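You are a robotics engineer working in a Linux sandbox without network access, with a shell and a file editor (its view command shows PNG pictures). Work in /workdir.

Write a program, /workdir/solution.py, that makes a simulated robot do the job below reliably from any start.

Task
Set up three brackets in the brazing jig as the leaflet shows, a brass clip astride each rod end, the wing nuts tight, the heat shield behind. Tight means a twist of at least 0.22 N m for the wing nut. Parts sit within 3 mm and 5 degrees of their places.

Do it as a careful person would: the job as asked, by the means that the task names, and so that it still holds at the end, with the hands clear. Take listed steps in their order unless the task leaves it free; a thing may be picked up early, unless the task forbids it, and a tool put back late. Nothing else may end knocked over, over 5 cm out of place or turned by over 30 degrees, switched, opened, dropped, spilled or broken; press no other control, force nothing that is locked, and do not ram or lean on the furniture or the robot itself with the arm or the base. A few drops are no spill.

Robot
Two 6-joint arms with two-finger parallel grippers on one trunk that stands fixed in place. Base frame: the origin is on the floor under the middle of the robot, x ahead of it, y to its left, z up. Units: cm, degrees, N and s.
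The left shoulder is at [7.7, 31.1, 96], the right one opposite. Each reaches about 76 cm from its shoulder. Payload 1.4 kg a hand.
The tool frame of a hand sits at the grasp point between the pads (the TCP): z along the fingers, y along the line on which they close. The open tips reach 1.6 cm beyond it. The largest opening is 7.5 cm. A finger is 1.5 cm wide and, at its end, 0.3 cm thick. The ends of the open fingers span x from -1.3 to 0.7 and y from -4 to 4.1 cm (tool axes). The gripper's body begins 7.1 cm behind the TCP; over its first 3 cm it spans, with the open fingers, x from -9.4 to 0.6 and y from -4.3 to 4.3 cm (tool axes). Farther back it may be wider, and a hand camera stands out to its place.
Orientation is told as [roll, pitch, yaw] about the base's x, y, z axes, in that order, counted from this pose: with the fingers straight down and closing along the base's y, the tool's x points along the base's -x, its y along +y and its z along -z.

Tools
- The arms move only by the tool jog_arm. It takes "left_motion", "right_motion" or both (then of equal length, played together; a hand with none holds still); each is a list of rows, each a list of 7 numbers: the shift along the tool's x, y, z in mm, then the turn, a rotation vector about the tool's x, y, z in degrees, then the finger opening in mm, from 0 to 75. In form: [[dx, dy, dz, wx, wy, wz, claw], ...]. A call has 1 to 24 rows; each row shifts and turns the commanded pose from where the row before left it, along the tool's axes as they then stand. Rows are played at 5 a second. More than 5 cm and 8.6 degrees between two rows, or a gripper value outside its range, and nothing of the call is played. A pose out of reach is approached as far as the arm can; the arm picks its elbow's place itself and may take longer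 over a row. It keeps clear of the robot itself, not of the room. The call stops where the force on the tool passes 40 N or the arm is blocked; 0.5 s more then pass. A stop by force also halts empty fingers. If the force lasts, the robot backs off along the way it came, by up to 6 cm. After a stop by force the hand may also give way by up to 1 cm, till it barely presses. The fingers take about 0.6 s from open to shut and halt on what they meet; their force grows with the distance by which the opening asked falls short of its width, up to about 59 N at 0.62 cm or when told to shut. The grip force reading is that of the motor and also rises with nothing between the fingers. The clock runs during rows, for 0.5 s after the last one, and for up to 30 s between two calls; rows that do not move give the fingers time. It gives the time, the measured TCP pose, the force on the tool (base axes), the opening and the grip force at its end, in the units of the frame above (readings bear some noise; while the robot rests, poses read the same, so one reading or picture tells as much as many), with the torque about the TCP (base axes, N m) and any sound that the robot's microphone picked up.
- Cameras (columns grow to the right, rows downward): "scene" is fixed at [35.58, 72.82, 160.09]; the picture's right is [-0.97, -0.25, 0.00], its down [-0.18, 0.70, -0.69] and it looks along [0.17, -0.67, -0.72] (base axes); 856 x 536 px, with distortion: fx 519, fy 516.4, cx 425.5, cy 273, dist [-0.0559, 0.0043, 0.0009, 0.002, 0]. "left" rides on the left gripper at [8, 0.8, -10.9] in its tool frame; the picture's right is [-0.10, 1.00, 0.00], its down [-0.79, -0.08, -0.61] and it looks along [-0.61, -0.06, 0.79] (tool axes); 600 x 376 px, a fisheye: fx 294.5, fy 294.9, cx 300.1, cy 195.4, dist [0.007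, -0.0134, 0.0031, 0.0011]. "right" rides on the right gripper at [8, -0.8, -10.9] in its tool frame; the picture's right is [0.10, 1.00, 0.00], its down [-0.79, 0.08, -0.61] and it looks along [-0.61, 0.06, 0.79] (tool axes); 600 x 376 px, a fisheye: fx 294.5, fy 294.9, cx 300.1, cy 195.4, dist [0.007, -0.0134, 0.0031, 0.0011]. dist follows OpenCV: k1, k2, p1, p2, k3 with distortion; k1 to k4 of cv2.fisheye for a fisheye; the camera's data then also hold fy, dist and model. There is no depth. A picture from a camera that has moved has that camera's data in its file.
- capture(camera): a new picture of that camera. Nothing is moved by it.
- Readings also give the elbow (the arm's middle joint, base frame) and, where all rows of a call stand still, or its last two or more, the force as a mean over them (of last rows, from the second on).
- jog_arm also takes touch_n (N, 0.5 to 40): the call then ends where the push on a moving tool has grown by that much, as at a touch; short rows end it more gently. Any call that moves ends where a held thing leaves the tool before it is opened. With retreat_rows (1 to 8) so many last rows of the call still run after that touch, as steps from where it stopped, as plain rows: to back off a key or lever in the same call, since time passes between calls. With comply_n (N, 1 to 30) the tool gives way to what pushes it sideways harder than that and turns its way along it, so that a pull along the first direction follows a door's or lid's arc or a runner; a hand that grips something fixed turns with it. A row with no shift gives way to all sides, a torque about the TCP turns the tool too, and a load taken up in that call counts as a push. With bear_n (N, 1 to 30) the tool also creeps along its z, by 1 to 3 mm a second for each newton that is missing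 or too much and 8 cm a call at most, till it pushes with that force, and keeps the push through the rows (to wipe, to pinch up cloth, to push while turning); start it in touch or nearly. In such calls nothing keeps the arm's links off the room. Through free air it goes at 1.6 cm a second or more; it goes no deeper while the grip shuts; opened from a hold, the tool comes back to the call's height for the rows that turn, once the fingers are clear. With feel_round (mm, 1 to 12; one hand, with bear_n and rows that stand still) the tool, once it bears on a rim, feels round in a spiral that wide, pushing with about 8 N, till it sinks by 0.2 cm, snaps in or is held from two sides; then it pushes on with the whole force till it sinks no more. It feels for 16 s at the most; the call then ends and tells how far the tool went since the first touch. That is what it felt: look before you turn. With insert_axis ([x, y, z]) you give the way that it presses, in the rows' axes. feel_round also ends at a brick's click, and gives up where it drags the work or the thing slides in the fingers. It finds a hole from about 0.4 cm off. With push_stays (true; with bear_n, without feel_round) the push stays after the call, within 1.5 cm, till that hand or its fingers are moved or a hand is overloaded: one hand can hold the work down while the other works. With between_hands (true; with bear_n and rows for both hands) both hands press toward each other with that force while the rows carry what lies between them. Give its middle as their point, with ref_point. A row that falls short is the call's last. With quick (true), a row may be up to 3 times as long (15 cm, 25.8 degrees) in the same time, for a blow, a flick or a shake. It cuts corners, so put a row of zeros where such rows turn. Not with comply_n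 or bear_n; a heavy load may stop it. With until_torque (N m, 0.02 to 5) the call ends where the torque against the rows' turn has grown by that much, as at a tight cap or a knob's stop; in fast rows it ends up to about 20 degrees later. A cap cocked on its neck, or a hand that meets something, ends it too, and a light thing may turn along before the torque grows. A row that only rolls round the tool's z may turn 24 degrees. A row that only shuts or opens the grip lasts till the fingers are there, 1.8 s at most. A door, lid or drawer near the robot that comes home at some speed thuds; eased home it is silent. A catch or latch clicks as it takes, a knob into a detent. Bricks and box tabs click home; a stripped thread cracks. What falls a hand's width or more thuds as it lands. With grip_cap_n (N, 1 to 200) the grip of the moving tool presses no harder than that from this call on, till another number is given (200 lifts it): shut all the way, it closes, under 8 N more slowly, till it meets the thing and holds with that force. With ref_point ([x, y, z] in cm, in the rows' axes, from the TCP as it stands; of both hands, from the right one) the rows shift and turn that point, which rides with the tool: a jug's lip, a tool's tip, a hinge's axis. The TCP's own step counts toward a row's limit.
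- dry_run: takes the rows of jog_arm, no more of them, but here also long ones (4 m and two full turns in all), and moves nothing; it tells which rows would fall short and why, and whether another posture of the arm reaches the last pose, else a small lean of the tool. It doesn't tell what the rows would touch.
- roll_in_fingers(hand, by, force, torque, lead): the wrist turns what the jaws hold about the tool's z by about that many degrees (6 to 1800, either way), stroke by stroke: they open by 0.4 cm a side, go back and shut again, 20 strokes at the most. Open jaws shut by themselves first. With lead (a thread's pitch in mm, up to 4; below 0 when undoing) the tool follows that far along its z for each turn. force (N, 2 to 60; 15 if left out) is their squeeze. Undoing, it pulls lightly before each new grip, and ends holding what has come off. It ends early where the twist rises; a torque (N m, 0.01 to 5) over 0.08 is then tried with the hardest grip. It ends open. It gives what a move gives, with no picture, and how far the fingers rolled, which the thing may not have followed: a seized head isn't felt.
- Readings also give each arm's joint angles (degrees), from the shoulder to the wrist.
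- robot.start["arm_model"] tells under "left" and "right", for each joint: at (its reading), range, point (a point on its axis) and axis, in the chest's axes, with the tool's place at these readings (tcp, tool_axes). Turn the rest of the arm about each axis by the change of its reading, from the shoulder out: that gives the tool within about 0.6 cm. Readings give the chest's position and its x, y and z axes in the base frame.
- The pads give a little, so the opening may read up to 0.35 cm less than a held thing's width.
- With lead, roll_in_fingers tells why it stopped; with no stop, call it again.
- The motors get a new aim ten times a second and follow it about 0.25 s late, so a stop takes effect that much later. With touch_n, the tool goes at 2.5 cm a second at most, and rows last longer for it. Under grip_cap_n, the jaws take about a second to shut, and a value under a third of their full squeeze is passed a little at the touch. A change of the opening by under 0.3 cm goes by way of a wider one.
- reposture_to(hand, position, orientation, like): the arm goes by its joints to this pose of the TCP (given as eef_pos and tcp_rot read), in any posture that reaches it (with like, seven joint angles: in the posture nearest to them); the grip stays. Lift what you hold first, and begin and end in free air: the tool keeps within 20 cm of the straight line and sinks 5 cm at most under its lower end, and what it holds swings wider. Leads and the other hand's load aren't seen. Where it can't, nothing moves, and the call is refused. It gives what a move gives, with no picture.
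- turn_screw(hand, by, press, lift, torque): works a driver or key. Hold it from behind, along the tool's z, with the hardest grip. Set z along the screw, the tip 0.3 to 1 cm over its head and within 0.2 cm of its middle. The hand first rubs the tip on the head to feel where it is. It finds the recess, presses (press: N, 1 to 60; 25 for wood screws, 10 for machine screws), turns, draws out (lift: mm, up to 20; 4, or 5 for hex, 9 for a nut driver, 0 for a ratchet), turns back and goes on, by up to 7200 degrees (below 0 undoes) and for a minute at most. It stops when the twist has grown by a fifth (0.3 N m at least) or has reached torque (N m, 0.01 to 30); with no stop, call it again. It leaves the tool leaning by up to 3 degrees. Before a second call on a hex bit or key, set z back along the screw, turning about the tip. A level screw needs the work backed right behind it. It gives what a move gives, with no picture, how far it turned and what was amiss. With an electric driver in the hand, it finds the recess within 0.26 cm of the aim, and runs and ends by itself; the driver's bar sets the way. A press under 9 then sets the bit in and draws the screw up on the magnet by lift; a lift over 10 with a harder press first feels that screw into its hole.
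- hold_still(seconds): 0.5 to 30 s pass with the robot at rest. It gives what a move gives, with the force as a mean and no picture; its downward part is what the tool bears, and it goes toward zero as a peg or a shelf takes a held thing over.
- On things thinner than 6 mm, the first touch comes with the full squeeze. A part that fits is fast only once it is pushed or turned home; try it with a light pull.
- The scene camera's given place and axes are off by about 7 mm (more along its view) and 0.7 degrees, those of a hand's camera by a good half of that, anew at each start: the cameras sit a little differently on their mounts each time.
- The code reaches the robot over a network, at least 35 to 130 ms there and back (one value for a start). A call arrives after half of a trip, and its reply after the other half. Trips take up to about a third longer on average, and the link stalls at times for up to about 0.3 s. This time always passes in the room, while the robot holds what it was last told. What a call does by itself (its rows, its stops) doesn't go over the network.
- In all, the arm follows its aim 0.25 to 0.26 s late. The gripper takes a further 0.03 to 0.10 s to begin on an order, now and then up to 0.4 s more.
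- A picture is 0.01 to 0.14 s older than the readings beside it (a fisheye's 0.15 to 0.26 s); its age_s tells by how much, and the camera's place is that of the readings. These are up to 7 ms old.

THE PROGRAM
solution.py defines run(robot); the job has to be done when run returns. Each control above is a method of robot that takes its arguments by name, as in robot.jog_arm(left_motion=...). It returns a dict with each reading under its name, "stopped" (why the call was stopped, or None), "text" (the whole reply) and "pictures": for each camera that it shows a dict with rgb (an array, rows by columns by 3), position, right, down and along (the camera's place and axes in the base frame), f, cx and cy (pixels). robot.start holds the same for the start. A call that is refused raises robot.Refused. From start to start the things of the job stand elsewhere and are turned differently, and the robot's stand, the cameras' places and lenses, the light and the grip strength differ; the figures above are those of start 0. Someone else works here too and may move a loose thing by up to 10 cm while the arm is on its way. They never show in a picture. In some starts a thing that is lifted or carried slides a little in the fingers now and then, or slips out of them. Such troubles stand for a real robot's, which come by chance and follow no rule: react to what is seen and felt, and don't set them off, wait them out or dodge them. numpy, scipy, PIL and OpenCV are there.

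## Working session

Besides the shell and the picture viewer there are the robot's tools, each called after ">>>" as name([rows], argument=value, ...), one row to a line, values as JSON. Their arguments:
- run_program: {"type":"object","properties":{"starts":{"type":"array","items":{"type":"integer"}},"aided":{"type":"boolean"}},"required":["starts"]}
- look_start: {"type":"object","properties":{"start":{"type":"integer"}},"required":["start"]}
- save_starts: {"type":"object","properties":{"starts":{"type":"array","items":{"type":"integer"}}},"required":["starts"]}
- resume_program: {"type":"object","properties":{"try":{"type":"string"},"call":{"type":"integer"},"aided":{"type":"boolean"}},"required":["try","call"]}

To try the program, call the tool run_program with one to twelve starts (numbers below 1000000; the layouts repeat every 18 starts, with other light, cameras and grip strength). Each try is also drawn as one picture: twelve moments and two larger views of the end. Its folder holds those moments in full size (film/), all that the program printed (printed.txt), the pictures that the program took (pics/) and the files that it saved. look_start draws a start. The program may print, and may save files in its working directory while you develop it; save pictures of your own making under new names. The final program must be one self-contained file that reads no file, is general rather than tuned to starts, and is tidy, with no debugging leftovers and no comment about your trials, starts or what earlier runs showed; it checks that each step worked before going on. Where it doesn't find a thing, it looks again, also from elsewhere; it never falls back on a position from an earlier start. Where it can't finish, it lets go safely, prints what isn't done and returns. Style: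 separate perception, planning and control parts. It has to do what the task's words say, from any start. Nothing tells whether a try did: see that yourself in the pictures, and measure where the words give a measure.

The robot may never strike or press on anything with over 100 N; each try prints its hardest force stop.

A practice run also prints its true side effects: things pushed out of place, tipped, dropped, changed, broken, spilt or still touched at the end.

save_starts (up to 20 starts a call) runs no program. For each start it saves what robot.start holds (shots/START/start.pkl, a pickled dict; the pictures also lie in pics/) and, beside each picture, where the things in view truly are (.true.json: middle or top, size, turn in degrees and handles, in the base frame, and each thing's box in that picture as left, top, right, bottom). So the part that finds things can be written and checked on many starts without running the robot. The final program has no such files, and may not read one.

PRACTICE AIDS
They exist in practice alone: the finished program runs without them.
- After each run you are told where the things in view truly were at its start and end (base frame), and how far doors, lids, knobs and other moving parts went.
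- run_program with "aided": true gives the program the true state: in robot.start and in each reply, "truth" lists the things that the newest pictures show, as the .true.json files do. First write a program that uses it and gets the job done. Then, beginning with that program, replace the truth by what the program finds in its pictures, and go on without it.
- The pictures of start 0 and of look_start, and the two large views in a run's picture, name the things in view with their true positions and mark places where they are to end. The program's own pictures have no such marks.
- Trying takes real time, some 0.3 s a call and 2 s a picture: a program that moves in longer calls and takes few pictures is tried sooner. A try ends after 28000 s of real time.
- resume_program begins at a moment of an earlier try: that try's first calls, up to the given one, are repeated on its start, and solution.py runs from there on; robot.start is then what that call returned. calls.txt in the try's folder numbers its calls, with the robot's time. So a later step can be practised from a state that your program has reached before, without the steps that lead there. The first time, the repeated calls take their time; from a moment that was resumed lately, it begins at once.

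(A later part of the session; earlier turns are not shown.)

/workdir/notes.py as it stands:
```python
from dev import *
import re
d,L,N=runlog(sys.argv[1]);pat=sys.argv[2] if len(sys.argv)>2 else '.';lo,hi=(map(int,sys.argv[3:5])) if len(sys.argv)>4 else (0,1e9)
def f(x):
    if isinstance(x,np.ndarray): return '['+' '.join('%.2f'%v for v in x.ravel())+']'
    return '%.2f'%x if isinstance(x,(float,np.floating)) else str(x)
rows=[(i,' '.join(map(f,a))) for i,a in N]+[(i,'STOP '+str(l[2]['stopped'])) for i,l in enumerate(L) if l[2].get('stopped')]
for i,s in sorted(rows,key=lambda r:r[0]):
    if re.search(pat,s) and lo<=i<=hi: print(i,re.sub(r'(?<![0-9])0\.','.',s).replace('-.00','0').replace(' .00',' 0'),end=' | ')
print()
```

>>> run_program(starts=[216,217,219,220,222,223,226,228,229,230,231,233])

```text
start 216: the program ran to its end; ended at 1774 s after 634 calls; force stops 0; side effects: none; picture: runs/043_start216/film.png
truly, at the start (base frame, cm): sheet offcut middle [48.7, 35.6, 75.9], turned -91.0 degrees; bent rod middle [68.8, -29.2, 76.2], turned -87.0 degrees; clamp strap middle [57.2, -31.9, 75.6], turned -80.0 degrees; brass clip middle [48.7, 26.3, 75.3], turned -93.0 degrees; brass clip middle [48.4, 21.5, 75.3], turned -100.0 degrees; sheet offcut middle [56.7, 35.2, 75.9], turned -96.0 degrees; bent rod middle [69.1, -37.4, 76.2], turned -90.0 degrees; clamp strap middle [58.0, -44.6, 75.6], turned 112.0 degrees; brass clip middle [56.2, 25.9, 75.3], turned -86.0 degrees; brass clip middle [55.9, 21.1, 75.3], turned -93.0 degrees; sheet offcut middle [64.6, 34.8, 75.9], turned -92.0 degrees; bent rod middle [69.4, -45.6, 76.2], turned -86.0 degrees; clamp strap middle [48.6, -53.5, 74.7], turned 149.0 degrees; brass clip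 middle [63.7, 25.5, 75.3], turned -79.0 degrees; brass clip middle [63.4, 20.7, 75.3], turned -86.0 degrees; heat shield middle [72.9, 29.3, 78.7], turned -93.0 degrees
truly, at the end (base frame, cm): sheet offcut middle [56.2, 3.8, 82.1], turned -80.0 degrees; bent rod middle [68.8, -29.2, 76.2], turned -87.0 degrees; clamp strap middle [57.2, -31.9, 75.6], turned -80.0 degrees; brass clip middle [48.8, 26.2, 75.3], turned -94.0 degrees; brass clip middle [48.4, 21.4, 75.3], turned -100.0 degrees; sheet offcut middle [54.4, 5.8, 82.3], turned -91.0 degrees; bent rod middle [69.1, -37.4, 76.2], turned -90.0 degrees; clamp strap middle [58.0, -44.6, 75.6], turned 112.0 degrees; brass clip middle [56.2, 25.7, 75.3], turned -87.0 degrees; brass clip middle [56.0, 20.9, 75.3], turned -94.0 degrees; sheet offcut middle [67.4, 35.6, 75.7], turned -75.0 degrees; bent rod middle [69.4, -45.6, 76.2], turned -86.0 degrees; clamp strap middle [48.6, -53.5, 74.7], turned 149.0 degrees; brass clip middle [63.7, 25.2, 75.3], turned -80.0 degrees; brass clip middle [63.5, 20.4, 75.3], turned -87.0 degrees; heat shield middle [69.6, -5.6, 85.0], turned -90.0 degrees
Not done: the right bracket, from its sheet on: a sheet lies out of reach.
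Not done: the middle bracket, from its sheet on: a sheet lies out of reach.
Not done: the left bracket, from its sheet on: a sheet lies out of reach.
real 3041 cpu 825 calls 635

start 217: the program ran to its end; ended at 2155 s after 1344 calls; force stops 0; side effects: none; picture: runs/043_start217/film.png
truly, at the start (base frame, cm): sheet offcut middle [42.1, 43.1, 75.9], turned -87.0 degrees; bent rod middle [62.5, -20.4, 76.2], turned -89.0 degrees; clamp strap middle [39.7, -1.5, 74.7], turned -59.0 degrees; brass clip middle [42.7, 33.8, 75.3], turned -89.0 degrees; brass clip middle [42.8, 29.1, 75.3], turned -96.0 degrees; sheet offcut middle [50.0, 43.3, 75.9], turned -92.0 degrees; bent rod middle [62.5, -28.6, 76.2], turned -92.0 degrees; clamp strap middle [41.2, -44.0, 74.7], turned 161.0 degrees; brass clip middle [50.2, 34.0, 75.3], turned -82.0 degrees; brass clip middle [50.3, 29.2, 75.3], turned -89.0 degrees; sheet offcut middle [58.1, 43.5, 75.9], turned -88.0 degrees; bent rod middle [62.5, -36.8, 76.2], turned -88.0 degrees; clamp strap middle [56.2, -45.7, 74.7], turned 96.0 degrees; brass clip middle [57.7, 34.1, 75.3], turned -75.0 degrees; brass clip middle [57.8, 29.3, 75.3], turned -82.0 degrees; heat shield middle [66.7, 38.5, 78.7], turned -89.0 degrees
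truly, at the end (base frame, cm): sheet offcut middle [49.4, -7.1, 82.1], turned -89.0 degrees; bent rod middle [55.5, 4.4, 82.5], turned -90.0 degrees; clamp strap middle [55.6, -7.1, 83.1], turned -89.0 degrees; brass clip middle [50.7, -9.4, 82.6], turned -89.0 degrees; brass clip middle [50.6, -4.6, 82.6], turned -90.0 degrees; sheet offcut middle [49.4, 4.4, 82.1], turned -90.0 degrees; bent rod middle [55.5, -7.1, 82.5], turned -90.0 degrees; clamp strap middle [55.6, 16.0, 83.1], turned 89.0 degrees; brass clip middle [50.7, 2.0, 82.6], turned -90.0 degrees; brass clip middle [50.7, 6.9, 82.6], turned -90.0 degrees; sheet offcut middle [49.4, 15.8, 82.1], turned -90.0 degrees; bent rod middle [55.5, 15.9, 82.5], turned -91.0 degrees; clamp strap middle [55.7, 4.4, 83.1], turned 88.0 degrees; brass clip middle [50.5, 18.4, 82.6], turned -90.0 degrees; brass clip middle [50.7, 13.5, 82.6], turned -90.0 degrees; heat shield middle [64.6, 4.4, 85.0], turned -90.0 degrees
The three brackets are set up, the nuts are tight and the shield stands behind them.
real 3634 cpu 242 calls 1345

start 219: the program ran to its end; ended at 1988 s after 1262 calls; force stops 0; side effects: none; picture: runs/043_start219/film.png
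truly, at the start (base frame, cm): sheet offcut middle [38.5, 33.9, 75.9], turned -88.0 degrees; bent rod middle [57.5, -30.4, 76.2], turned -89.0 degrees; clamp strap middle [51.0, -56.6, 74.7], turned 161.0 degrees; brass clip middle [39.0, 24.6, 75.3], turned -90.0 degrees; brass clip middle [39.1, 19.8, 75.3], turned -97.0 degrees; sheet offcut middle [46.5, 34.0, 75.9], turned -93.0 degrees; bent rod middle [57.5, -38.6, 76.2], turned -92.0 degrees; clamp strap middle [67.9, -18.8, 74.7], turned -6.0 degrees; brass clip middle [46.5, 24.7, 75.3], turned -83.0 degrees; brass clip middle [46.6, 19.9, 75.3], turned -90.0 degrees; sheet offcut middle [54.5, 34.1, 75.9], turned -89.0 degrees; bent rod middle [57.5, -46.8, 76.2], turned -89.0 degrees; clamp strap middle [43.8, -50.2, 75.3], turned 90.0 degrees; brass clip middle [54.0, 24.7, 75.3], turned -76.0 degrees; brass clip middle [54.1, 20.0, 75.3], turned -83.0 degrees; heat shield middle [63.0, 29.0, 78.7], turned -90.0 degrees
truly, at the end (base frame, cm): sheet offcut middle [44.4, -17.2, 82.1], turned -89.0 degrees; bent rod middle [50.5, 5.9, 82.5], turned -90.0 degrees; clamp strap middle [50.6, -5.5, 83.1], turned -90.0 degrees; brass clip middle [45.6, -8.0, 82.6], turned -90.0 degrees; brass clip middle [45.4, -19.5, 82.6], turned -91.0 degrees; sheet offcut middle [44.4, -5.7, 82.1], turned -90.0 degrees; bent rod middle [50.5, -5.6, 82.5], turned -90.0 degrees; clamp strap middle [50.6, -17.1, 83.1], turned 91.0 degrees; brass clip middle [45.6, 8.3, 82.6], turned -90.0 degrees; brass clip middle [45.7, -14.6, 82.6], turned -89.0 degrees; sheet offcut middle [44.4, 5.8, 82.1], turned -90.0 degrees; bent rod middle [50.5, -17.1, 82.5], turned -90.0 degrees; clamp strap middle [50.7, 5.9, 83.1],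 turned 91.0 degrees; brass clip middle [45.7, -3.2, 82.6], turned -89.0 degrees; brass clip middle [45.6, 3.5, 82.6], turned -91.0 degrees; heat shield middle [59.6, -5.7, 85.0], turned -90.0 degrees
The three brackets are set up, the nuts are tight and the shield stands behind them.
real 3462 cpu 236 calls 1263

start 220: the program ran to its end; ended at 2222 s after 1353 calls; force stops 0; side effects: none; picture: runs/043_start220/film.png
truly, at the start (base frame, cm): sheet offcut middle [43.3, 31.1, 75.9], turned -91.0 degrees; bent rod middle [62.4, -34.8, 76.2], turned -90.0 degrees; clamp strap middle [70.7, -25.9, 74.7], turned 86.0 degrees; brass clip middle [43.3, 21.8, 75.3], turned -93.0 degrees; brass clip middle [43.0, 17.0, 75.3], turned -100.0 degrees; sheet offcut middle [51.3, 30.6, 75.9], turned -96.0 degrees; bent rod middle [62.3, -43.0, 76.2], turned -93.0 degrees; clamp strap middle [50.1, -42.8, 75.6], turned -4.0 degrees; brass clip middle [50.8, 21.4, 75.3], turned -86.0 degrees; brass clip middle [50.5, 16.6, 75.3], turned -93.0 degrees; sheet offcut middle [59.3, 30.2, 75.9], turned -92.0 degrees; bent rod middle [62.2, -51.2, 76.2], turned -89.0 degrees; clamp strap middle [50.6, -47.7, 75.6], turned 157.0 degrees; brass clip middle [58.3, 20.9, 75.3], turned -79.0 degrees; brass clip middle [58.0, 16.1, 75.3], turned -86.0 degrees; heat shield middle [67.5, 24.6, 78.7], turned -93.0 degrees
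truly, at the end (base frame, cm): sheet offcut middle [49.4, -22.2, 82.1], turned -90.0 degrees; bent rod middle [55.5, -10.5, 82.5], turned -90.0 degrees; clamp strap middle [55.5, -22.1, 83.1], turned 91.0 degrees; brass clip middle [50.5, -12.9, 82.6], turned -91.0 degrees; brass clip middle [50.7, -24.5, 82.6], turned -89.0 degrees; sheet offcut middle [49.4, -10.7, 82.1], turned -90.0 degrees; bent rod middle [55.5, 0.9, 82.5], turned -90.0 degrees; clamp strap middle [55.7, -10.5, 83.1], turned 91.0 degrees; brass clip middle [50.8, -8.2, 82.6], turned -89.0 degrees; brass clip middle [50.7, -19.7, 82.6], turned -89.0 degrees; sheet offcut middle [49.4, 0.8, 82.1], turned -90.0 degrees; bent rod middle [55.5, -22.1, 82.5], turned -90.0 degrees; clamp strap middle [55.6, 0.9, 83.1], turned 90.0 degrees; brass clip middle [50.7, 3.3, 82.6], turned -89.0 degrees; brass clip middle [50.7, -1.4, 82.6], turned -89.0 degrees; heat shield middle [64.6, -10.5, 85.0], turned -90.0 degrees
The three brackets are set up, the nuts are tight and the shield stands behind them.
real 3776 cpu 322 calls 1354

start 222: the program ran to its end; ended at 1808 s after 1113 calls; force stops 0; side effects: none; picture: runs/043_start222/film.png
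truly, at the start (base frame, cm): sheet offcut middle [43.3, 43.0, 75.9], turned -85.0 degrees; bent rod middle [64.4, -19.2, 76.2], turned -88.0 degrees; clamp strap middle [48.2, -20.1, 75.6], turned 99.0 degrees; brass clip middle [44.2, 33.7, 75.3], turned -87.0 degrees; brass clip middle [44.4, 28.9, 75.3], turned -94.0 degrees; sheet offcut middle [51.3, 43.4, 75.9], turned -90.0 degrees; bent rod middle [64.5, -27.4, 76.2], turned -91.0 degrees; clamp strap middle [39.7, -17.0, 75.1], turned 98.0 degrees; brass clip middle [51.7, 34.1, 75.3], turned -80.0 degrees; brass clip middle [51.9, 29.3, 75.3], turned -87.0 degrees; sheet offcut middle [59.3, 43.7, 75.9], turned -86.0 degrees; bent rod middle [64.7, -35.6, 76.2], turned -88.0 degrees; clamp strap middle [49.4, -44.8, 74.7], turned -73.0 degrees; brass clip middle [59.2, 34.4, 75.3], turned -73.0 degrees; brass clip middle [59.4, 29.6, 75.3], turned -80.0 degrees; heat shield middle [68.0, 39.0, 78.7], turned -87.0 degrees
truly, at the end (base frame, cm): sheet offcut middle [49.4, -7.2, 82.1], turned -89.0 degrees; bent rod middle [55.5, 15.9, 82.5], turned -90.0 degrees; clamp strap middle [55.7, 4.4, 83.1], turned 88.0 degrees; brass clip middle [50.5, -9.4, 82.6], turned -90.0 degrees; brass clip middle [50.6, -4.7, 82.6], turned -91.0 degrees; sheet offcut middle [49.4, 4.3, 82.1], turned -90.0 degrees; bent rod middle [55.5, 4.4, 82.5], turned -90.0 degrees; clamp strap middle [55.5, 15.9, 83.1], turned 88.0 degrees; brass clip middle [50.4, 2.1, 82.6], turned -90.0 degrees; brass clip middle [50.7, 6.8, 82.6], turned -90.0 degrees; sheet offcut middle [49.4, 15.8, 82.1], turned -90.0 degrees; bent rod middle [55.5, -7.1, 82.5], turned -90.0 degrees; clamp strap middle [55.5, -7.1, 83.1], turned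 -90.0 degrees; brass clip middle [50.6, 13.5, 82.6], turned -90.0 degrees; brass clip middle [50.5, 18.3, 82.6], turned -91.0 degrees; heat shield middle [64.6, 4.4, 85.0], turned -90.0 degrees
The three brackets are set up, the nuts are tight and the shield stands behind them.
real 3031 cpu 178 calls 1114

start 223: the program ran to its end; ended at 2268 s after 1373 calls; force stops 0; side effects: none; picture: runs/043_start223/film.png
truly, at the start (base frame, cm): sheet offcut middle [46.0, 35.4, 75.9], turned -87.0 degrees; bent rod middle [61.5, -29.2, 76.2], turned -87.0 degrees; clamp strap middle [70.5, -21.2, 74.7], turned 172.0 degrees; brass clip middle [46.7, 26.1, 75.3], turned -89.0 degrees; brass clip middle [46.8, 21.3, 75.3], turned -96.0 degrees; sheet offcut middle [53.9, 35.6, 75.9], turned -92.0 degrees; bent rod middle [61.9, -37.4, 76.2], turned -90.0 degrees; clamp strap middle [43.9, -55.5, 74.7], turned -134.0 degrees; brass clip middle [54.2, 26.3, 75.3], turned -82.0 degrees; sheet offcut middle [61.9, 35.8, 75.9], turned -88.0 degrees; bent rod middle [62.2, -45.6, 76.2], turned -86.0 degrees; clamp strap middle [51.5, -43.2, 75.6], turned -127.0 degrees; brass clip middle [61.7, 26.5, 75.3], turned -75.0 degrees; heat shield middle [70.6, 30.9, 78.7], turned -89.0 degrees; wing nut middle [41.7, -30.6, 75.9], turned -88.0 degrees; wing nut middle [42.0, -38.1, 75.9], turned -68.0 degrees
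truly, at the end (base frame, cm): sheet offcut middle [49.4, -17.3, 82.1], turned -91.0 degrees; bent rod middle [55.5, -17.1, 82.5], turned -89.0 degrees; clamp strap middle [70.5, -21.2, 74.7], turned 172.0 degrees; brass clip middle [50.7, -19.6, 82.6], turned -89.0 degrees; brass clip middle [50.5, -8.0, 82.6], turned -91.0 degrees; sheet offcut middle [49.4, -5.7, 82.1], turned -90.0 degrees; bent rod middle [55.5, 5.9, 82.5], turned -90.0 degrees; clamp strap middle [55.7, -5.5, 83.1], turned -90.0 degrees; brass clip middle [50.6, -3.1, 82.6], turned -90.0 degrees; brass clip middle [50.7, -14.8, 82.6], turned -89.0 degrees; sheet offcut middle [49.4, 5.8, 82.1], turned -89.0 degrees; bent rod middle [55.5, -5.6, 82.5], turned -91.0 degrees; clamp strap middle [55.5, 5.8, 83.1], turned -89.0 degrees; brass clip middle [50.8, 3.5, 82.6], turned -90.0 degrees; brass clip middle [50.5, 8.3, 82.6], turned -90.0 degrees; heat shield middle [64.6, -5.7, 85.0], turned -90.0 degrees
Not done: the right bracket, from its strap on: a strap lies out of reach.
real 3760 cpu 370 calls 1374

start 226: the program ran to its end; ended at 2066 s after 1285 calls; force stops 0; side effects: none; picture: runs/043_start226/film.png
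truly, at the start (base frame, cm): sheet offcut middle [50.6, 33.6, 75.9], turned -89.0 degrees; bent rod middle [67.5, -30.4, 76.2], turned -89.0 degrees; clamp strap middle [43.0, -19.1, 74.7], turned 42.0 degrees; brass clip middle [50.9, 24.3, 75.3], turned -91.0 degrees; brass clip middle [50.9, 19.5, 75.3], turned -98.0 degrees; sheet offcut middle [58.6, 33.5, 75.9], turned -94.0 degrees; bent rod middle [67.5, -38.6, 76.2], turned -92.0 degrees; clamp strap middle [48.3, -53.2, 75.2], turned 38.0 degrees; brass clip middle [58.4, 24.2, 75.3], turned -84.0 degrees; sheet offcut middle [66.6, 33.3, 75.9], turned -90.0 degrees; bent rod middle [67.5, -46.8, 76.2], turned -89.0 degrees; clamp strap middle [56.8, -42.9, 75.6], turned 128.0 degrees; heat shield middle [75.0, 28.1, 78.7], turned -91.0 degrees; wing nut middle [47.6, -31.1, 75.9], turned -90.0 degrees; wing nut middle [47.6, -38.6, 75.9], turned -70.0 degrees; wing nut middle [45.7, -46.1, 75.9], turned -130.0 degrees
truly, at the end (base frame, cm): sheet offcut middle [54.4, -17.2, 82.1], turned -91.0 degrees; bent rod middle [60.5, -5.6, 82.5], turned -91.0 degrees; clamp strap middle [60.7, -17.1, 83.1], turned 91.0 degrees; brass clip middle [55.5, -14.7, 82.6], turned -90.0 degrees; brass clip middle [55.7, -19.6, 82.6], turned -90.0 degrees; sheet offcut middle [54.4, -5.7, 82.1], turned -90.0 degrees; bent rod middle [60.5, -17.1, 82.5], turned -90.0 degrees; clamp strap middle [60.5, -5.6, 83.1], turned 92.0 degrees; brass clip middle [55.5, -3.1, 82.6], turned -91.0 degrees; brass clip middle [55.6, -8.0, 82.6], turned -91.0 degrees; sheet offcut middle [54.4, 5.8, 82.1], turned -90.0 degrees; bent rod middle [60.5, 5.9, 82.5], turned -90.0 degrees; clamp strap middle [60.6, 5.9, 83.1], turned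 91.0 degrees; brass clip middle [55.7, 8.3, 82.6], turned -90.0 degrees; brass clip middle [55.6, 3.5, 82.6], turned -90.0 degrees; heat shield middle [69.6, -5.6, 85.0], turned -90.0 degrees
The three brackets are set up, the nuts are tight and the shield stands behind them.
real 3394 cpu 205 calls 1286

start 228: the program ran to its end; ended at 2003 s after 1185 calls; force stops 0; side effects: none; picture: runs/043_start228/film.png
truly, at the start (base frame, cm): sheet offcut middle [48.2, 41.3, 75.9], turned -90.0 degrees; bent rod middle [63.6, -24.3, 76.2], turned -90.0 degrees; clamp strap middle [40.7, -13.5, 74.7], turned -73.0 degrees; brass clip middle [48.4, 32.0, 75.3], turned -92.0 degrees; brass clip middle [48.2, 27.2, 75.3], turned -99.0 degrees; sheet offcut middle [56.2, 41.0, 75.9], turned -95.0 degrees; bent rod middle [63.5, -32.5, 76.2], turned -93.0 degrees; clamp strap middle [49.9, -49.1, 74.7], turned 157.0 degrees; brass clip middle [55.9, 31.7, 75.3], turned -85.0 degrees; sheet offcut middle [64.2, 40.7, 75.9], turned -91.0 degrees; bent rod middle [63.4, -40.7, 76.2], turned -89.0 degrees; clamp strap middle [39.1, -32.0, 75.1], turned -91.0 degrees; brass clip middle [63.4, 31.4, 75.3], turned -78.0 degrees; brass clip middle [63.2, 26.6, 75.3], turned -85.0 degrees; heat shield middle [72.5, 35.2, 78.7], turned -92.0 degrees; wing nut middle [43.8, -24.8, 75.9], turned -91.0 degrees
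truly, at the end (base frame, cm): sheet offcut middle [49.4, -12.2, 82.1], turned -90.0 degrees; bent rod middle [55.5, -12.1, 82.5], turned -90.0 degrees; clamp strap middle [55.6, -12.2, 83.1], turned -90.0 degrees; brass clip middle [50.7, -3.0, 82.6], turned -90.0 degrees; brass clip middle [50.6, -9.7, 82.6], turned -90.0 degrees; sheet offcut middle [49.4, -0.7, 82.1], turned -89.0 degrees; bent rod middle [55.5, 10.9, 82.5], turned -90.0 degrees; clamp strap middle [55.7, 10.9, 83.1], turned 91.0 degrees; brass clip middle [50.7, 1.7, 82.6], turned -89.0 degrees; brass clip middle [50.5, -14.5, 82.6], turned -90.0 degrees; sheet offcut middle [49.4, 10.8, 82.1], turned -91.0 degrees; bent rod middle [55.5, -0.6, 82.5], turned -90.0 degrees; clamp strap middle [55.7, -0.6, 83.1], turned -90.0 degrees; brass clip middle [50.6, 13.3, 82.6], turned -90.0 degrees; brass clip middle [50.5, 8.5, 82.6], turned -90.0 degrees; heat shield middle [64.6, -0.5, 85.0], turned -90.0 degrees
Not done: the middle bracket, from its nut on: a nut would not run down tight.
real 3207 cpu 176 calls 1186

start 229: the program ran to its end; ended at 2144 s after 1341 calls; force stops 0; side effects: none; picture: runs/043_start229/film.png
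truly, at the start (base frame, cm): sheet offcut middle [45.1, 45.5, 75.9], turned -91.0 degrees; bent rod middle [62.5, -20.4, 76.2], turned -89.0 degrees; clamp strap middle [71.3, -11.7, 74.7], turned 57.0 degrees; brass clip middle [45.2, 36.2, 75.3], turned -93.0 degrees; brass clip middle [45.0, 31.4, 75.3], turned -100.0 degrees; sheet offcut middle [53.1, 45.2, 75.9], turned -96.0 degrees; bent rod middle [62.5, -28.6, 76.2], turned -92.0 degrees; clamp strap middle [50.9, -43.7, 75.2], turned -80.0 degrees; brass clip middle [52.7, 35.9, 75.3], turned -86.0 degrees; brass clip middle [52.4, 31.1, 75.3], turned -93.0 degrees; sheet offcut middle [61.1, 44.8, 75.9], turned -92.0 degrees; bent rod middle [62.5, -36.8, 76.2], turned -88.0 degrees; clamp strap middle [36.8, -40.9, 74.7], turned 100.0 degrees; brass clip middle [60.2, 35.5, 75.3], turned -79.0 degrees; brass clip middle [59.9, 30.7, 75.3], turned -86.0 degrees; heat shield middle [69.3, 39.3, 78.7], turned -93.0 degrees
truly, at the end (base frame, cm): sheet offcut middle [49.4, -7.2, 82.1], turned -89.0 degrees; bent rod middle [55.5, 15.9, 82.5], turned -91.0 degrees; clamp strap middle [71.3, -11.7, 74.7], turned 57.0 degrees; brass clip middle [50.6, -9.5, 82.6], turned -91.0 degrees; brass clip middle [50.6, -4.6, 82.6], turned -90.0 degrees; sheet offcut middle [49.4, 4.3, 82.1], turned -90.0 degrees; bent rod middle [55.5, -7.1, 82.5], turned -91.0 degrees; clamp strap middle [55.5, 4.3, 83.1], turned -90.0 degrees; brass clip middle [50.6, 6.7, 82.6], turned -90.0 degrees; brass clip middle [50.8, 2.0, 82.6], turned -89.0 degrees; sheet offcut middle [49.4, 15.8, 82.1], turned -90.0 degrees; bent rod middle [55.5, 4.4, 82.5], turned -90.0 degrees; clamp strap middle [55.7, 15.9, 83.1], turned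 89.0 degrees; brass clip middle [50.5, 13.6, 82.6], turned -91.0 degrees; brass clip middle [50.7, 18.4, 82.6], turned -90.0 degrees; heat shield middle [64.6, 4.4, 85.0], turned -90.0 degrees
Not done: the right bracket, from its strap on: a strap would not sit.
real 3617 cpu 323 calls 1342

start 230: the program ran to its end; ended at 2348 s after 1600 calls; force stops 0; side effects: none; picture: runs/043_start230/film.png
truly, at the start (base frame, cm): sheet offcut middle [48.7, 33.5, 75.9], turned -90.0 degrees; bent rod middle [66.0, -31.0, 76.2], turned -90.0 degrees; clamp strap middle [44.1, -14.0, 74.7], turned -138.0 degrees; brass clip middle [48.8, 24.2, 75.3], turned -92.0 degrees; brass clip middle [48.7, 19.4, 75.3], turned -99.0 degrees; sheet offcut middle [56.7, 33.2, 75.9], turned -95.0 degrees; bent rod middle [65.8, -39.2, 76.2], turned -93.0 degrees; clamp strap middle [46.2, -22.4, 74.7], turned 105.0 degrees; brass clip middle [56.3, 23.9, 75.3], turned -85.0 degrees; brass clip middle [56.2, 19.1, 75.3], turned -92.0 degrees; sheet offcut middle [64.7, 33.0, 75.9], turned -91.0 degrees; bent rod middle [65.6, -47.4, 76.2], turned -90.0 degrees; clamp strap middle [52.0, -34.1, 75.6], turned -159.0 degrees; brass clip middle [63.8, 23.7, 75.3], turned -78.0 degrees; brass clip middle [63.7, 18.9, 75.3], turned -85.0 degrees; heat shield middle [73.0, 27.6, 78.7], turned -92.0 degrees
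truly, at the end (base frame, cm): sheet offcut middle [54.4, -17.1, 82.1], turned -89.0 degrees; bent rod middle [60.5, -17.1, 82.5], turned -89.0 degrees; clamp strap middle [60.7, -5.6, 83.1], turned -89.0 degrees; brass clip middle [55.8, -14.8, 82.6], turned -91.0 degrees; brass clip middle [55.8, -19.5, 82.6], turned -89.0 degrees; sheet offcut middle [54.4, -5.7, 82.1], turned -89.0 degrees; bent rod middle [60.5, -5.6, 82.5], turned -90.0 degrees; clamp strap middle [60.5, -17.1, 83.1], turned 90.0 degrees; brass clip middle [55.6, -3.1, 82.6], turned -90.0 degrees; brass clip middle [55.5, -8.0, 82.6], turned -90.0 degrees; sheet offcut middle [54.4, 5.8, 82.1], turned -90.0 degrees; bent rod middle [60.5, 5.9, 82.5], turned -90.0 degrees; clamp strap middle [60.7, 5.8, 83.1], turned -90.0 degrees; brass clip middle [55.6, 8.3, 82.6], turned -89.0 degrees; brass clip middle [55.8, 3.5, 82.6], turned -90.0 degrees; heat shield middle [69.6, -5.7, 85.0], turned -90.0 degrees
The three brackets are set up, the nuts are tight and the shield stands behind them.
real 4053 cpu 263 calls 1601

start 231: the program ran to its end; ended at 2202 s after 1384 calls; force stops 0; side effects: none; picture: runs/043_start231/film.png
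truly, at the start (base frame, cm): sheet offcut middle [46.5, 28.0, 75.9], turned -87.0 degrees; bent rod middle [67.5, -35.4, 76.2], turned -89.0 degrees; clamp strap middle [48.2, -57.6, 74.7], turned -6.0 degrees; brass clip middle [47.2, 18.7, 75.3], turned -89.0 degrees; brass clip middle [47.3, 13.9, 75.3], turned -96.0 degrees; sheet offcut middle [54.5, 28.1, 75.9], turned -92.0 degrees; bent rod middle [67.5, -43.6, 76.2], turned -92.0 degrees; clamp strap middle [54.0, -50.7, 75.6], turned 139.0 degrees; brass clip middle [54.7, 18.8, 75.3], turned -82.0 degrees; brass clip middle [54.8, 14.0, 75.3], turned -89.0 degrees; sheet offcut middle [62.5, 28.2, 75.9], turned -88.0 degrees; bent rod middle [67.5, -51.8, 76.2], turned -88.0 degrees; clamp strap middle [45.5, -24.9, 74.7], turned -151.0 degrees; brass clip middle [62.2, 18.9, 75.3], turned -75.0 degrees; heat shield middle [71.1, 23.3, 78.7], turned -89.0 degrees; wing nut middle [47.6, -36.1, 75.9], turned -90.0 degrees
truly, at the end (base frame, cm): sheet offcut middle [54.4, -22.2, 82.1], turned -90.0 degrees; bent rod middle [60.5, 0.9, 82.5], turned -91.0 degrees; clamp strap middle [60.7, -10.6, 83.1], turned 84.0 degrees; brass clip middle [55.6, -19.7, 82.6], turned -90.0 degrees; brass clip middle [55.7, -24.6, 82.6], turned -89.0 degrees; sheet offcut middle [54.4, -10.7, 82.1], turned -90.0 degrees; bent rod middle [60.5, -10.6, 82.5], turned -91.0 degrees; clamp strap middle [60.7, 0.9, 83.1], turned 84.0 degrees; brass clip middle [55.6, -8.1, 82.6], turned -91.0 degrees; brass clip middle [55.4, -12.9, 82.6], turned -91.0 degrees; sheet offcut middle [54.4, 0.8, 82.1], turned -90.0 degrees; bent rod middle [60.5, -22.1, 82.5], turned -90.0 degrees; clamp strap middle [60.7, -22.1, 83.1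], turned 91.0 degrees; brass clip middle [55.5, -1.5, 82.6], turned -91.0 degrees; brass clip middle [55.7, 3.3, 82.6], turned -91.0 degrees; heat shield middle [69.6, -10.7, 85.0], turned -90.0 degrees
Not done: the middle bracket, its strap seems out of place.
real 3743 cpu 231 calls 1385

start 233: the program ran to its end; ended at 1985 s after 1222 calls; force stops 0; side effects: none; picture: runs/043_start233/film.png
truly, at the start (base frame, cm): sheet offcut middle [46.5, 50.7, 75.9], turned -89.0 degrees; bent rod middle [62.5, -15.4, 76.2], turned -89.0 degrees; clamp strap middle [41.3, -9.1, 74.7], turned -8.0 degrees; brass clip middle [46.9, 41.4, 75.3], turned -91.0 degrees; brass clip middle [46.8, 36.6, 75.3], turned -98.0 degrees; sheet offcut middle [54.5, 50.6, 75.9], turned -94.0 degrees; bent rod middle [62.5, -23.6, 76.2], turned -92.0 degrees; clamp strap middle [50.8, -11.5, 75.5], turned 155.0 degrees; brass clip middle [54.4, 41.3, 75.3], turned -84.0 degrees; brass clip middle [54.3, 36.5, 75.3], turned -91.0 degrees; sheet offcut middle [62.5, 50.5, 75.9], turned -90.0 degrees; bent rod middle [62.5, -31.8, 76.2], turned -88.0 degrees; clamp strap middle [50.7, -36.9, 75.2], turned 64.0 degrees; brass clip middle [61.9, 41.2, 75.3], turned -77.0 degrees; brass clip middle [61.8, 36.4, 75.3], turned -84.0 degrees; heat shield middle [71.0, 45.3, 78.7], turned -91.0 degrees
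truly, at the end (base frame, cm): sheet offcut middle [49.4, -2.2, 82.1], turned -89.0 degrees; bent rod middle [55.5, 20.9, 82.5], turned -90.0 degrees; clamp strap middle [55.6, -2.0, 83.1], turned 91.0 degrees; brass clip middle [50.7, -4.5, 82.6], turned -90.0 degrees; brass clip middle [50.6, 0.3, 82.6], turned -90.0 degrees; sheet offcut middle [49.4, 9.3, 82.1], turned -90.0 degrees; bent rod middle [55.5, -2.1, 82.5], turned -90.0 degrees; clamp strap middle [55.7, 9.4, 83.1], turned 90.0 degrees; brass clip middle [50.7, 6.9, 82.6], turned -90.0 degrees; brass clip middle [50.8, 11.7, 82.6], turned -90.0 degrees; sheet offcut middle [49.4, 20.8, 82.1], turned -91.0 degrees; bent rod middle [55.5, 9.4, 82.5], turned -90.0 degrees; clamp strap middle [55.6, 21.0, 83.1], turned 90.0 degrees; brass clip middle [50.7, 18.5, 82.6], turned -90.0 degrees; brass clip middle [50.6, 23.3, 82.6], turned -90.0 degrees; heat shield middle [64.6, 9.4, 85.0], turned -90.0 degrees
The three brackets are set up, the nuts are tight and the shield stands behind them.
real 3328 cpu 218 calls 1223
```

```bash
cd /workdir; python3 notes.py 043_start216 '^(leg|trouble|grip|STOP|down|sits|wider|other|board|handle)' 0 420 | cut -c1-6000; echo; python3 notes.py 043_start223 '^(leg strap|trouble|tow|STOP|board|handle|drag)' 600 1100 | cut -c1-2500; echo; python3 notes.py 043_start229 '^(leg strap|trouble|tow|STOP|board|handle|drag|other)' 500 1100 | cut -c1-3500
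```

```text
39 leg sheet 0 left 17.51 [48.76 35.67 75.90] 49.80 4.82 | 48 grip sheet 4.82 4.77 23.50 [-.02 -.17 .09 -15.42 -.14 -12.31] | 54 wider sheet .47 .83 [-.07 .18 -.51 7.36 2.92 .09] | 54 trouble plan anew | 57 wider sheet .80 .83 [0 -.11 -.01 .07 .19 .10] | 71 down [-.05 -.22 .16 -3.14 -1.16 -.39] | 76 other sheet .54 .47 16.73 | 76 leg sheet 0 right 9.32 [54.74 5.35 82.33] 52.57 4.82 | 82 other sheet .30 .54 16.66 | 82 trouble a sheet is not where it was seen | 87 leg sheet 0 left 19.73 [56.77 35.29 75.90] 50.35 4.82 | 98 grip sheet 4.82 4.74 22.50 [-.22 -.11 -.07 -23.43 -.40 -18.93] | 101 wider sheet .40 .64 [.06 .14 -.39 7.92 -1.75 .47] | 116 other sheet .39 .52 24.71 | 116 trouble a sheet is held awkwardly | 119 leg sheet 0 left 16.48 [59.11 33.82 75.72] 45.97 4.82 | 129 grip sheet 4.82 4.74 23.00 [-.05 -.26 .14 -6.75 -1.90 -6.80] | 132 wider sheet .71 .89 [.05 .28 -.43 7.16 -.59 .28] | 144 down [-.08 -.29 .88 -1.94 -.06 -.57] | 155 down [.06 .16 .05 -.20 -.21 .35] | 159 leg sheet 0 right 13.05 [54.68 5.91 81.95] 49.92 4.82 | 165 wider sheet .54 .62 [-.09 -.05 .34 -4.96 -.29 -.44] | 165 other sheet .62 .39 162.94 | 171 grip sheet 4.82 4.42 .50 [-.79 -.18 -.16 15.88 -.54 11.09] | 173 trouble the fingers missed a sheet | 173 leg sheet 0 right 12.31 [54.57 5.86 82.28] 49.95 4.82 | 184 grip sheet 4.82 4.74 23.20 [-.22 .31 .12 6.92 -.87 6.11] | 185 STOP stopped in row 4 (right hand): the held thing left the tool; the commanded pose is now the measured one | 186 trouble a sheet slipped out of the fingers | 209 other sheet .46 .48 9.53 | 236 wider sheet .38 .52 [-.03 -.68 .02 -.95 -.38 -.80] | 236 other sheet .52 .54 .86 | 239 other sheet .31 .36 172.20 | 250 other sheet .25 .38 167.36 | 271 other sheet .27 .60 179.03 | 274 other sheet .62 .60 4.62 | 280 wider sheet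 .68 .85 [.20 .10 -.12 -1.25 -1.94 -1.95] | 283 wider sheet .64 .87 [.07 -.06 -.03 .53 1.12 -5.51] | 310 other sheet .26 .38 22.67 | 334 other sheet .79 .50 179.84 | 337 wider sheet .31 .59 [.18 -.01 0 -.01 .04 .39] | 337 other sheet .59 .51 179.70 | 369 other sheet .23 .44 22.15 | 408 other sheet .22 .49 75.24 | 

621 trouble a clip is held awkwardly | 663 leg strap 0 right 7.07 [51.49 -43.21 75.61] 40.82 6.38 | 701 leg strap 1 right 6.34 [43.80 -55.58 74.69] 31.73 6.38 | 754 handle 7.00 [-.07 -.26 -.18 .28 -.38 .41] | 755 drag .64 1.90 [-.64 -.10 -.12] | 756 drag 1.84 2.38 [-1.84 -.10 -.04] | 757 drag 3.70 2.75 [-3.70 -.06 -.01] | 758 drag 6.18 3.17 [-6.18 -.03 -.06] | 759 drag 8.86 3.52 [-8.86 -.05 -.06] | 760 drag 9.96 4.06 [-9.96 -.03 -.04] | 761 drag 10.18 4.36 [-10.18 -.03 -.10] | 767 board [45.07 -37.75 74.86] 1.96 | 767 tow [-.69 .68 2.80] [.01 0 1.41] [.00 -7.50 0] | 781 tow down [-.47 -.46 1.86] | 782 drag 1.13 .16 [.34 -1.13 -.38] | 783 drag 3.41 -.01 [-.20 -3.41 -1.11] | 784 drag 6.51 -.12 [-.87 -6.51 -1.68] | 785 drag 7.23 .18 [-.94 -7.23 -1.70] | 796 tow [-.68 .67 2.80] [.01 0 1.40] [.00 -6.25 0] | 811 tow down [-.23 -.52 2.16] | 812 drag 1.05 .25 [.33 -1.05 -.26] | 813 drag 3.37 -.05 [-.18 -3.37 -1.22] | 814 drag 6.46 -.29 [-.92 -6.46 -1.99] | 825 tow [-.68 .67 2.80] [.02 0 1.40] [.00 -6.25 0] | 839 tow down [-.40 -.50 1.94] | 840 drag 1.11 .18 [.34 -1.11 -.29] | 841 drag 3.74 -.40 [-.52 -3.74 -1.47] | 842 drag 6.09 -.22 [-.94 -6.09 -1.81] | 853 tow [-.68 .67 2.80] [.02 0 1.40] [.00 -6.25 0] | 866 tow down [-.45 -.52 1.96] | 867 drag .91 .40 [.31 -.91 -.12] | 868 drag 3.21 -.02 [-.29 -3.21 -1.18] | 869 drag 6.36 -.19 [-.86 -6.36 -1.83] | 967 handle 6.95 [-.12 .04 -.17 -.09 -.12 -.25] | 968 drag 1.83 .59 [1.83 -.03 .39] | 969 drag 4.76 .47 [4.76 -.11 .44]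 | 970 drag 7.80 .43 [7.80 -.07 .46] | 971 drag 9.50 .76 [9.50 0 .49] | 977 board [53.14 -37.90 74.86] 2.34 | 981 handle 6.95 [.07 .02 -.10 -.21 -.22 -.24] | 982 drag 2.04 .35 [2.05 .15 .67] | 988 board [53.69 -37.87 74.86] 2.75 | 

500 trouble a clip is held awkwardly | 526 trouble a clip is held awkwardly | 529 other clip .89 .90 .79 | 641 trouble a clip does not sit right | 682 leg strap 0 right 12.88 [36.68 -40.99 74.70] 24.53 6.38 | 708 leg strap 0 left 6.55 [46.02 -20.67 75.59] 50.57 6.38 | 741 leg strap 1 right 6.41 [50.79 -43.79 75.15] 41.78 6.38 | 785 leg strap 2 right 13.17 [71.33 -11.78 74.68] 50.51 2.00 | 802 trouble the fingers missed a strap | 805 leg strap 2 right 13.37 [71.36 -11.72 74.66] 50.87 2.00 | 826 trouble the fingers missed a strap | 829 leg strap 2 right 13.35 [71.36 -11.73 74.67] 50.94 2.00 | 848 trouble the fingers missed a strap | 848 leg strap 2 right 13.41 [71.36 -11.73 74.66] 50.96 2.00 | 868 trouble the fingers missed a strap | 868 leg strap 2 right 13.41 [71.36 -11.72 74.66] 50.98 2.00 | 887 trouble the fingers missed a strap | 887 leg strap 2 right 13.42 [71.36 -11.72 74.66] 51.00 2.00 | 907 trouble the fingers missed a strap | 907 leg strap 2 right 13.42 [71.36 -11.71 74.66] 51.00 2.00 | 927 trouble the fingers missed a strap | 927 leg strap 2 right 13.44 [71.36 -11.71 74.66] 51.01 2.00 | 947 trouble the fingers missed a strap | 950 leg strap 2 right 13.42 [71.35 -11.71 74.66] 51.01 2.00 | 970 trouble the fingers missed a strap | 970 leg strap 2 right 13.43 [71.35 -11.71 74.66] 51.02 2.00 | 990 trouble the fingers missed a strap | 996 other nut .79 .80 .70 | 1079 STOP stopped in row 13 (left hand): the torque grew by the amount asked; the commanded pose is now the measured one | 1088 STOP stopped in row 4 (left hand): the torque grew by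 the amount asked; the commanded pose is now the measured one | 1090 STOP stopped in row 22 (left hand): the torque grew by the amount asked; the commanded pose is now the measured one | 
```

```bash
cd /workdir && python3 notes.py 043_start228 '^(leg nut|trouble|nut|twist|stroke|STOP|down|sits|grip nut)' 640 1100 | sed 's/STOP stopped in row/STOP/g' | cut -c1-7000; echo; python3 notes.py 043_start231 '^(leg (nut|strap)|trouble|nut|twist|sits strap|amiss)' 600 1400 | cut -c1-4500
```

```text
640 stroke 1.46 -81.56 .10 | 644 stroke 1.46 -81.69 .07 | 648 nut [.00 0 .40 -.10 -.04 116.24] .10 | 650 stroke 3.60 -81.54 .13 | 654 stroke 1.46 -82.34 .08 | 658 stroke 1.49 -81.45 .06 | 662 stroke 3.60 -79.95 .16 | 667 nut [.01 0 .23 -.10 -.15 166.48] .12 | 669 stroke 1.46 -81.75 .12 | 673 stroke 1.49 -81.51 .12 | 677 stroke 3.60 -80.75 .14 | 681 stroke 1.49 -80.98 .16 | 686 nut [.00 0 .08 0 -.20 83.53] .18 | 688 stroke 1.49 -82.69 .10 | 692 STOP 11 (left hand): the torque grew by the amount asked; the commanded pose is now the measured one | 693 stroke 3.58 -59.61 .06 | 694 STOP 3 (left hand): the torque grew by the amount asked; the commanded pose is now the measured one | 695 stroke 3.58 -65.31 .09 | 700 nut [.01 -.01 0 .14 -.17 1.51] .22 | 700 leg nut 1 right 6.73 [43.66 -32.23 75.90] 40.36 1.70 | 712 grip nut 1.70 1.61 25.70 [0 .14 -.04 -.37 .01 .46] | 728 down [-.05 0 .10 .34 .51 .56] | 728 twist 91 | 734 sits nut [0 0 .07 .09 .15 1.64] | 738 nut [0 0 .74 -.18 -.28 161.33] .23 | 740 stroke 3.67 -22.14 .15 | 744 stroke 1.46 -22.58 .11 | 748 stroke 1.49 -21.99 .11 | 752 stroke 3.74 -21.30 .12 | 757 nut [.02 0 .56 .29 -.13 68.32] .29 | 759 stroke 1.46 -24.90 .11 | 763 stroke 1.46 -23.11 .12 | 767 stroke 3.74 -21.32 .13 | 771 stroke 1.46 -21.67 .12 | 776 nut [.01 0 .41 -.16 -.08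 135.91] .14 | 778 stroke 1.46 -22.17 .09 | 782 stroke 3.74 -21.62 .14 | 786 stroke 1.44 -21.85 .07 | 790 stroke 1.46 -21.91 .12 | 794 nut [.01 0 .23 -.49 -.07 172.30] .33 | 796 stroke 3.74 -20.71 .09 | 800 stroke 1.44 -22.15 .07 | 804 stroke 0 -25.40 .09 | 808 stroke 1.46 -24.22 .11 | 813 nut [.01 .01 .09 -.10 -.09 139.56] .10 | 815 stroke 1.46 -21.79 .12 | 819 stroke 3.74 -21.70 .23 | 823 stroke 0 -29.73 .13 | 827 stroke 0 -23.50 .18 | 832 nut [.01 0 .01 .38 .15 73.41] .38 | 834 stroke 0 -24.19 .12 | 838 stroke 0 -25.75 .04 | 842 stroke 0 -27.23 .30 | 846 stroke 0 -24.99 .04 | 851 nut [.02 0 .01 .21 .08 76.44] .21 | 853 stroke 0 -25.26 -.01 | 857 stroke 0 -27.81 .13 | 861 stroke 0 -26.58 -.01 | 865 stroke 0 -25.11 .17 | 870 nut [.02 0 .01 .34 .07 63.62] .33 | 872 stroke 0 -26.71 .04 | 876 stroke 0 -25.82 .06 | 880 stroke 0 -25.96 .10 | 884 stroke 0 -25.22 .06 | 889 nut [.01 0 .02 .42 .16 67.64] .42 | 891 stroke 0 -25.92 .04 | 895 stroke 0 -25.32 .07 | 899 stroke 0 -25.37 .08 | 903 stroke 0 -25.81 .04 | 907 nut [.02 0 .01 .42 .10 67.56] .41 | 909 stroke 0 -25.14 .11 | 913 stroke 0 -25.31 .07 | 917 stroke 0 -25.31 .05 | 921 stroke 0 -24.96 .07 | 925 nut [.02 0 .01 .43 .02 66.23] .40 | 927 stroke 0 -25.41 .03 | 931 stroke 0 -24.71 .05 | 935 stroke 0 -24.81 .05 | 939 stroke 0 -24.62 .04 | 943 nut [.02 0 .02 .38 .13 67.42] .38 | 945 stroke 0 -25.01 .04 | 947 leg nut 2 right 6.66 [43.80 -24.70 75.90] 24.89 1.70 | 958 grip nut 1.70 1.61 25.50 [.07 -.04 .05 .25 .26 -.68] | 974 down [.09 -.02 .10 -.15 -.20 -.24] | 974 twist 98 | 980 sits nut [.01 0 .09 -.01 -.09 2.51] | 984 nut [.03 .01 .73 .26 -.09 142.76] .21 | 986 stroke 1.44 -41.70 .07 | 990 stroke 3.58 -42.19 .13 | 994 stroke 1.46 -42.27 .09 | 998 stroke 1.46 -42.08 .08 | 1003 nut [.02 0 .55 -.08 .26 157.05] .20 | 1005 stroke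 3.65 -41.47 .14 | 1009 stroke 1.46 -41.60 .09 | 1013 stroke 1.49 -42.70 .10 | 1017 stroke 3.60 -41.17 .11 | 1021 nut [.02 0 .37 .17 .15 27.13] .22 | 1023 stroke 1.46 -42.44 .12 | 1027 stroke 1.46 -42.16 .07 | 1031 stroke 3.65 -41.26 .12 | 1035 stroke 1.49 -41.60 .11 | 1039 nut [.02 0 .20 .33 -.06 119.92] .28 | 1041 stroke 1.46 -44.66 .07 | 1045 stroke 3.62 -41.27 .07 | 1049 stroke 1.49 -41.60 .09 | 1053 stroke 1.46 -42.24 .09 | 1057 nut [.02 0 .02 .16 -.15 158.96] .15 | 1059 stroke 3.65 -40.46 .35 | 1063 STOP 9 (right hand): the torque grew by the amount asked; the commanded pose is now the measured one | 1064 stroke 1.49 8.47 .10 | 1065 stroke 1.49 -42.02 .75 | 1069 STOP 4 (right hand): the torque grew by the amount asked; the commanded pose is now the measured one | 1070 stroke 3.55 82.25 .70 | 1071 STOP 4 (right hand): the torque grew by the amount asked; the commanded pose is now the measured one | 1072 stroke 3.55 71.03 .11 | 1076 nut [.03 0 -.03 .49 .06 136.31] .38 | 1081 sits clip [.01 -.01 0 -.09 .01 -.45] | 1081 sits clip [-.08 -.01 0 0 -.07 -.27] | 1081 sits strap [.08 .01 .01 -.02 -.06 .54] | 1084 sits clip [.08 -.06 .01 .17 -.02 0] | 1084 sits clip [.04 0 0 -.04 0 .27] | 1084 sits strap [.07 .01 .02 -.07 0 .17] | 1089 sits clip [-.07 0 0 .10 -.03 -.14] | 1089 sits clip [.06 -.01 0 .08 -.07 .27] | 1089 sits strap [.05 -.05 .01 0 -.02 -.16] | 

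621 trouble a clip is held awkwardly | 670 amiss [] | 670 leg strap 0 right 6.55 [54.07 -50.74 75.57] 49.67 6.38 | 701 sits strap [.03 -.02 .02 -.01 -.09 .18] | 705 leg strap 1 right 6.37 [48.23 -57.66 74.69] 36.60 6.38 | 737 sits strap [-.03 -.03 .01 .03 .11 .67] | 743 leg strap 2 right 12.99 [45.55 -24.95 74.69] 30.63 2.00 | 772 leg strap 2 right 6.34 [50.94 -43.84 75.58] 30.12 6.38 | 801 sits strap [.08 -.03 .03 0 -.09 -.15] | 801 leg nut 0 right 7.61 [47.62 -43.63 75.92] 55.00 1.70 | 828 twist 84 | 839 nut [0 0 .72 .37 .27 169.21] .34 | 858 nut [0 .01 .55 .25 .19 92.24] .30 | 877 nut [.00 -.01 .36 .18 .28 122.34] .30 | 896 nut [.00 0 .23 -.14 .07 16.95] .18 | 915 nut [0 .01 .04 .34 .24 95.54] .39 | 935 nut [.00 0 -.03 .06 .15 143.82] .15 | 935 leg nut 1 right 6.79 [47.63 -51.19 75.92] 45.04 1.70 | 940 trouble a nut is not where it was seen | 943 leg nut 1 right 6.79 [57.38 -50.20 75.89] 44.90 1.70 | 1034 twist 91 | 1044 nut [.02 0 .74 .01 -.05 152.62] .03 | 1063 nut [.02 0 .58 .46 .22 57.68] .49 | 1082 nut [.02 0 .42 .19 .28 133.05] .30 | 1101 nut [0 0 .24 -.16 .31 163.85] .25 | 1122 nut [.01 0 .07 .28 -.12 55.48] .27 | 1142 nut [.01 .01 0 .01 .10 146.77] .10 | 1142 leg nut 2 right 7.67 [47.64 -36.14 75.93] 34.79 1.70 | 1166 twist 91 | 1176 nut [.02 0 .73 .18 -.27 139.92] .24 | 1195 nut [.01 0 .57 .32 .04 32.13] .31 | 1214 nut [.01 0 .42 .20 -.42 124.30] .36 | 1233 nut [.01 0 .23 -.27 -.06 149.02] .18 | 1252 nut [.01 0 .08 .19 .05 32.36] .20 | 1266 nut [.01 -.01 0 -.42 -.21 150.85] .32 | 1271 sits strap [.07 0 .02 .06 -.03 -5.84] | 1274 sits strap [.06 .02 .02 .09 -.01 -5.20] | 1277 sits strap [-.05 -.02 .01 -.02 .04 -5.89] | 1280 sits strap [-.04 -.03 .02 -.04 .03 -5.45] | 1286 sits strap [.06 -.04 .02 .01 -.05 .96] | 1286 amiss ['strap', 'strap'] | 1350 sits strap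 [.05 .01 .01 .04 -.04 -5.64] | 1353 sits strap [.00 .05 0 .08 -.04 -4.80] | 1356 sits strap [-.05 -.03 .01 -.01 .03 -5.66] | 1359 sits strap [-.03 -.04 .01 -.03 .02 -5.20] | 1364 sits strap [.06 -.03 .01 .01 -.05 1.06] | 1364 amiss ['strap'] | 
```

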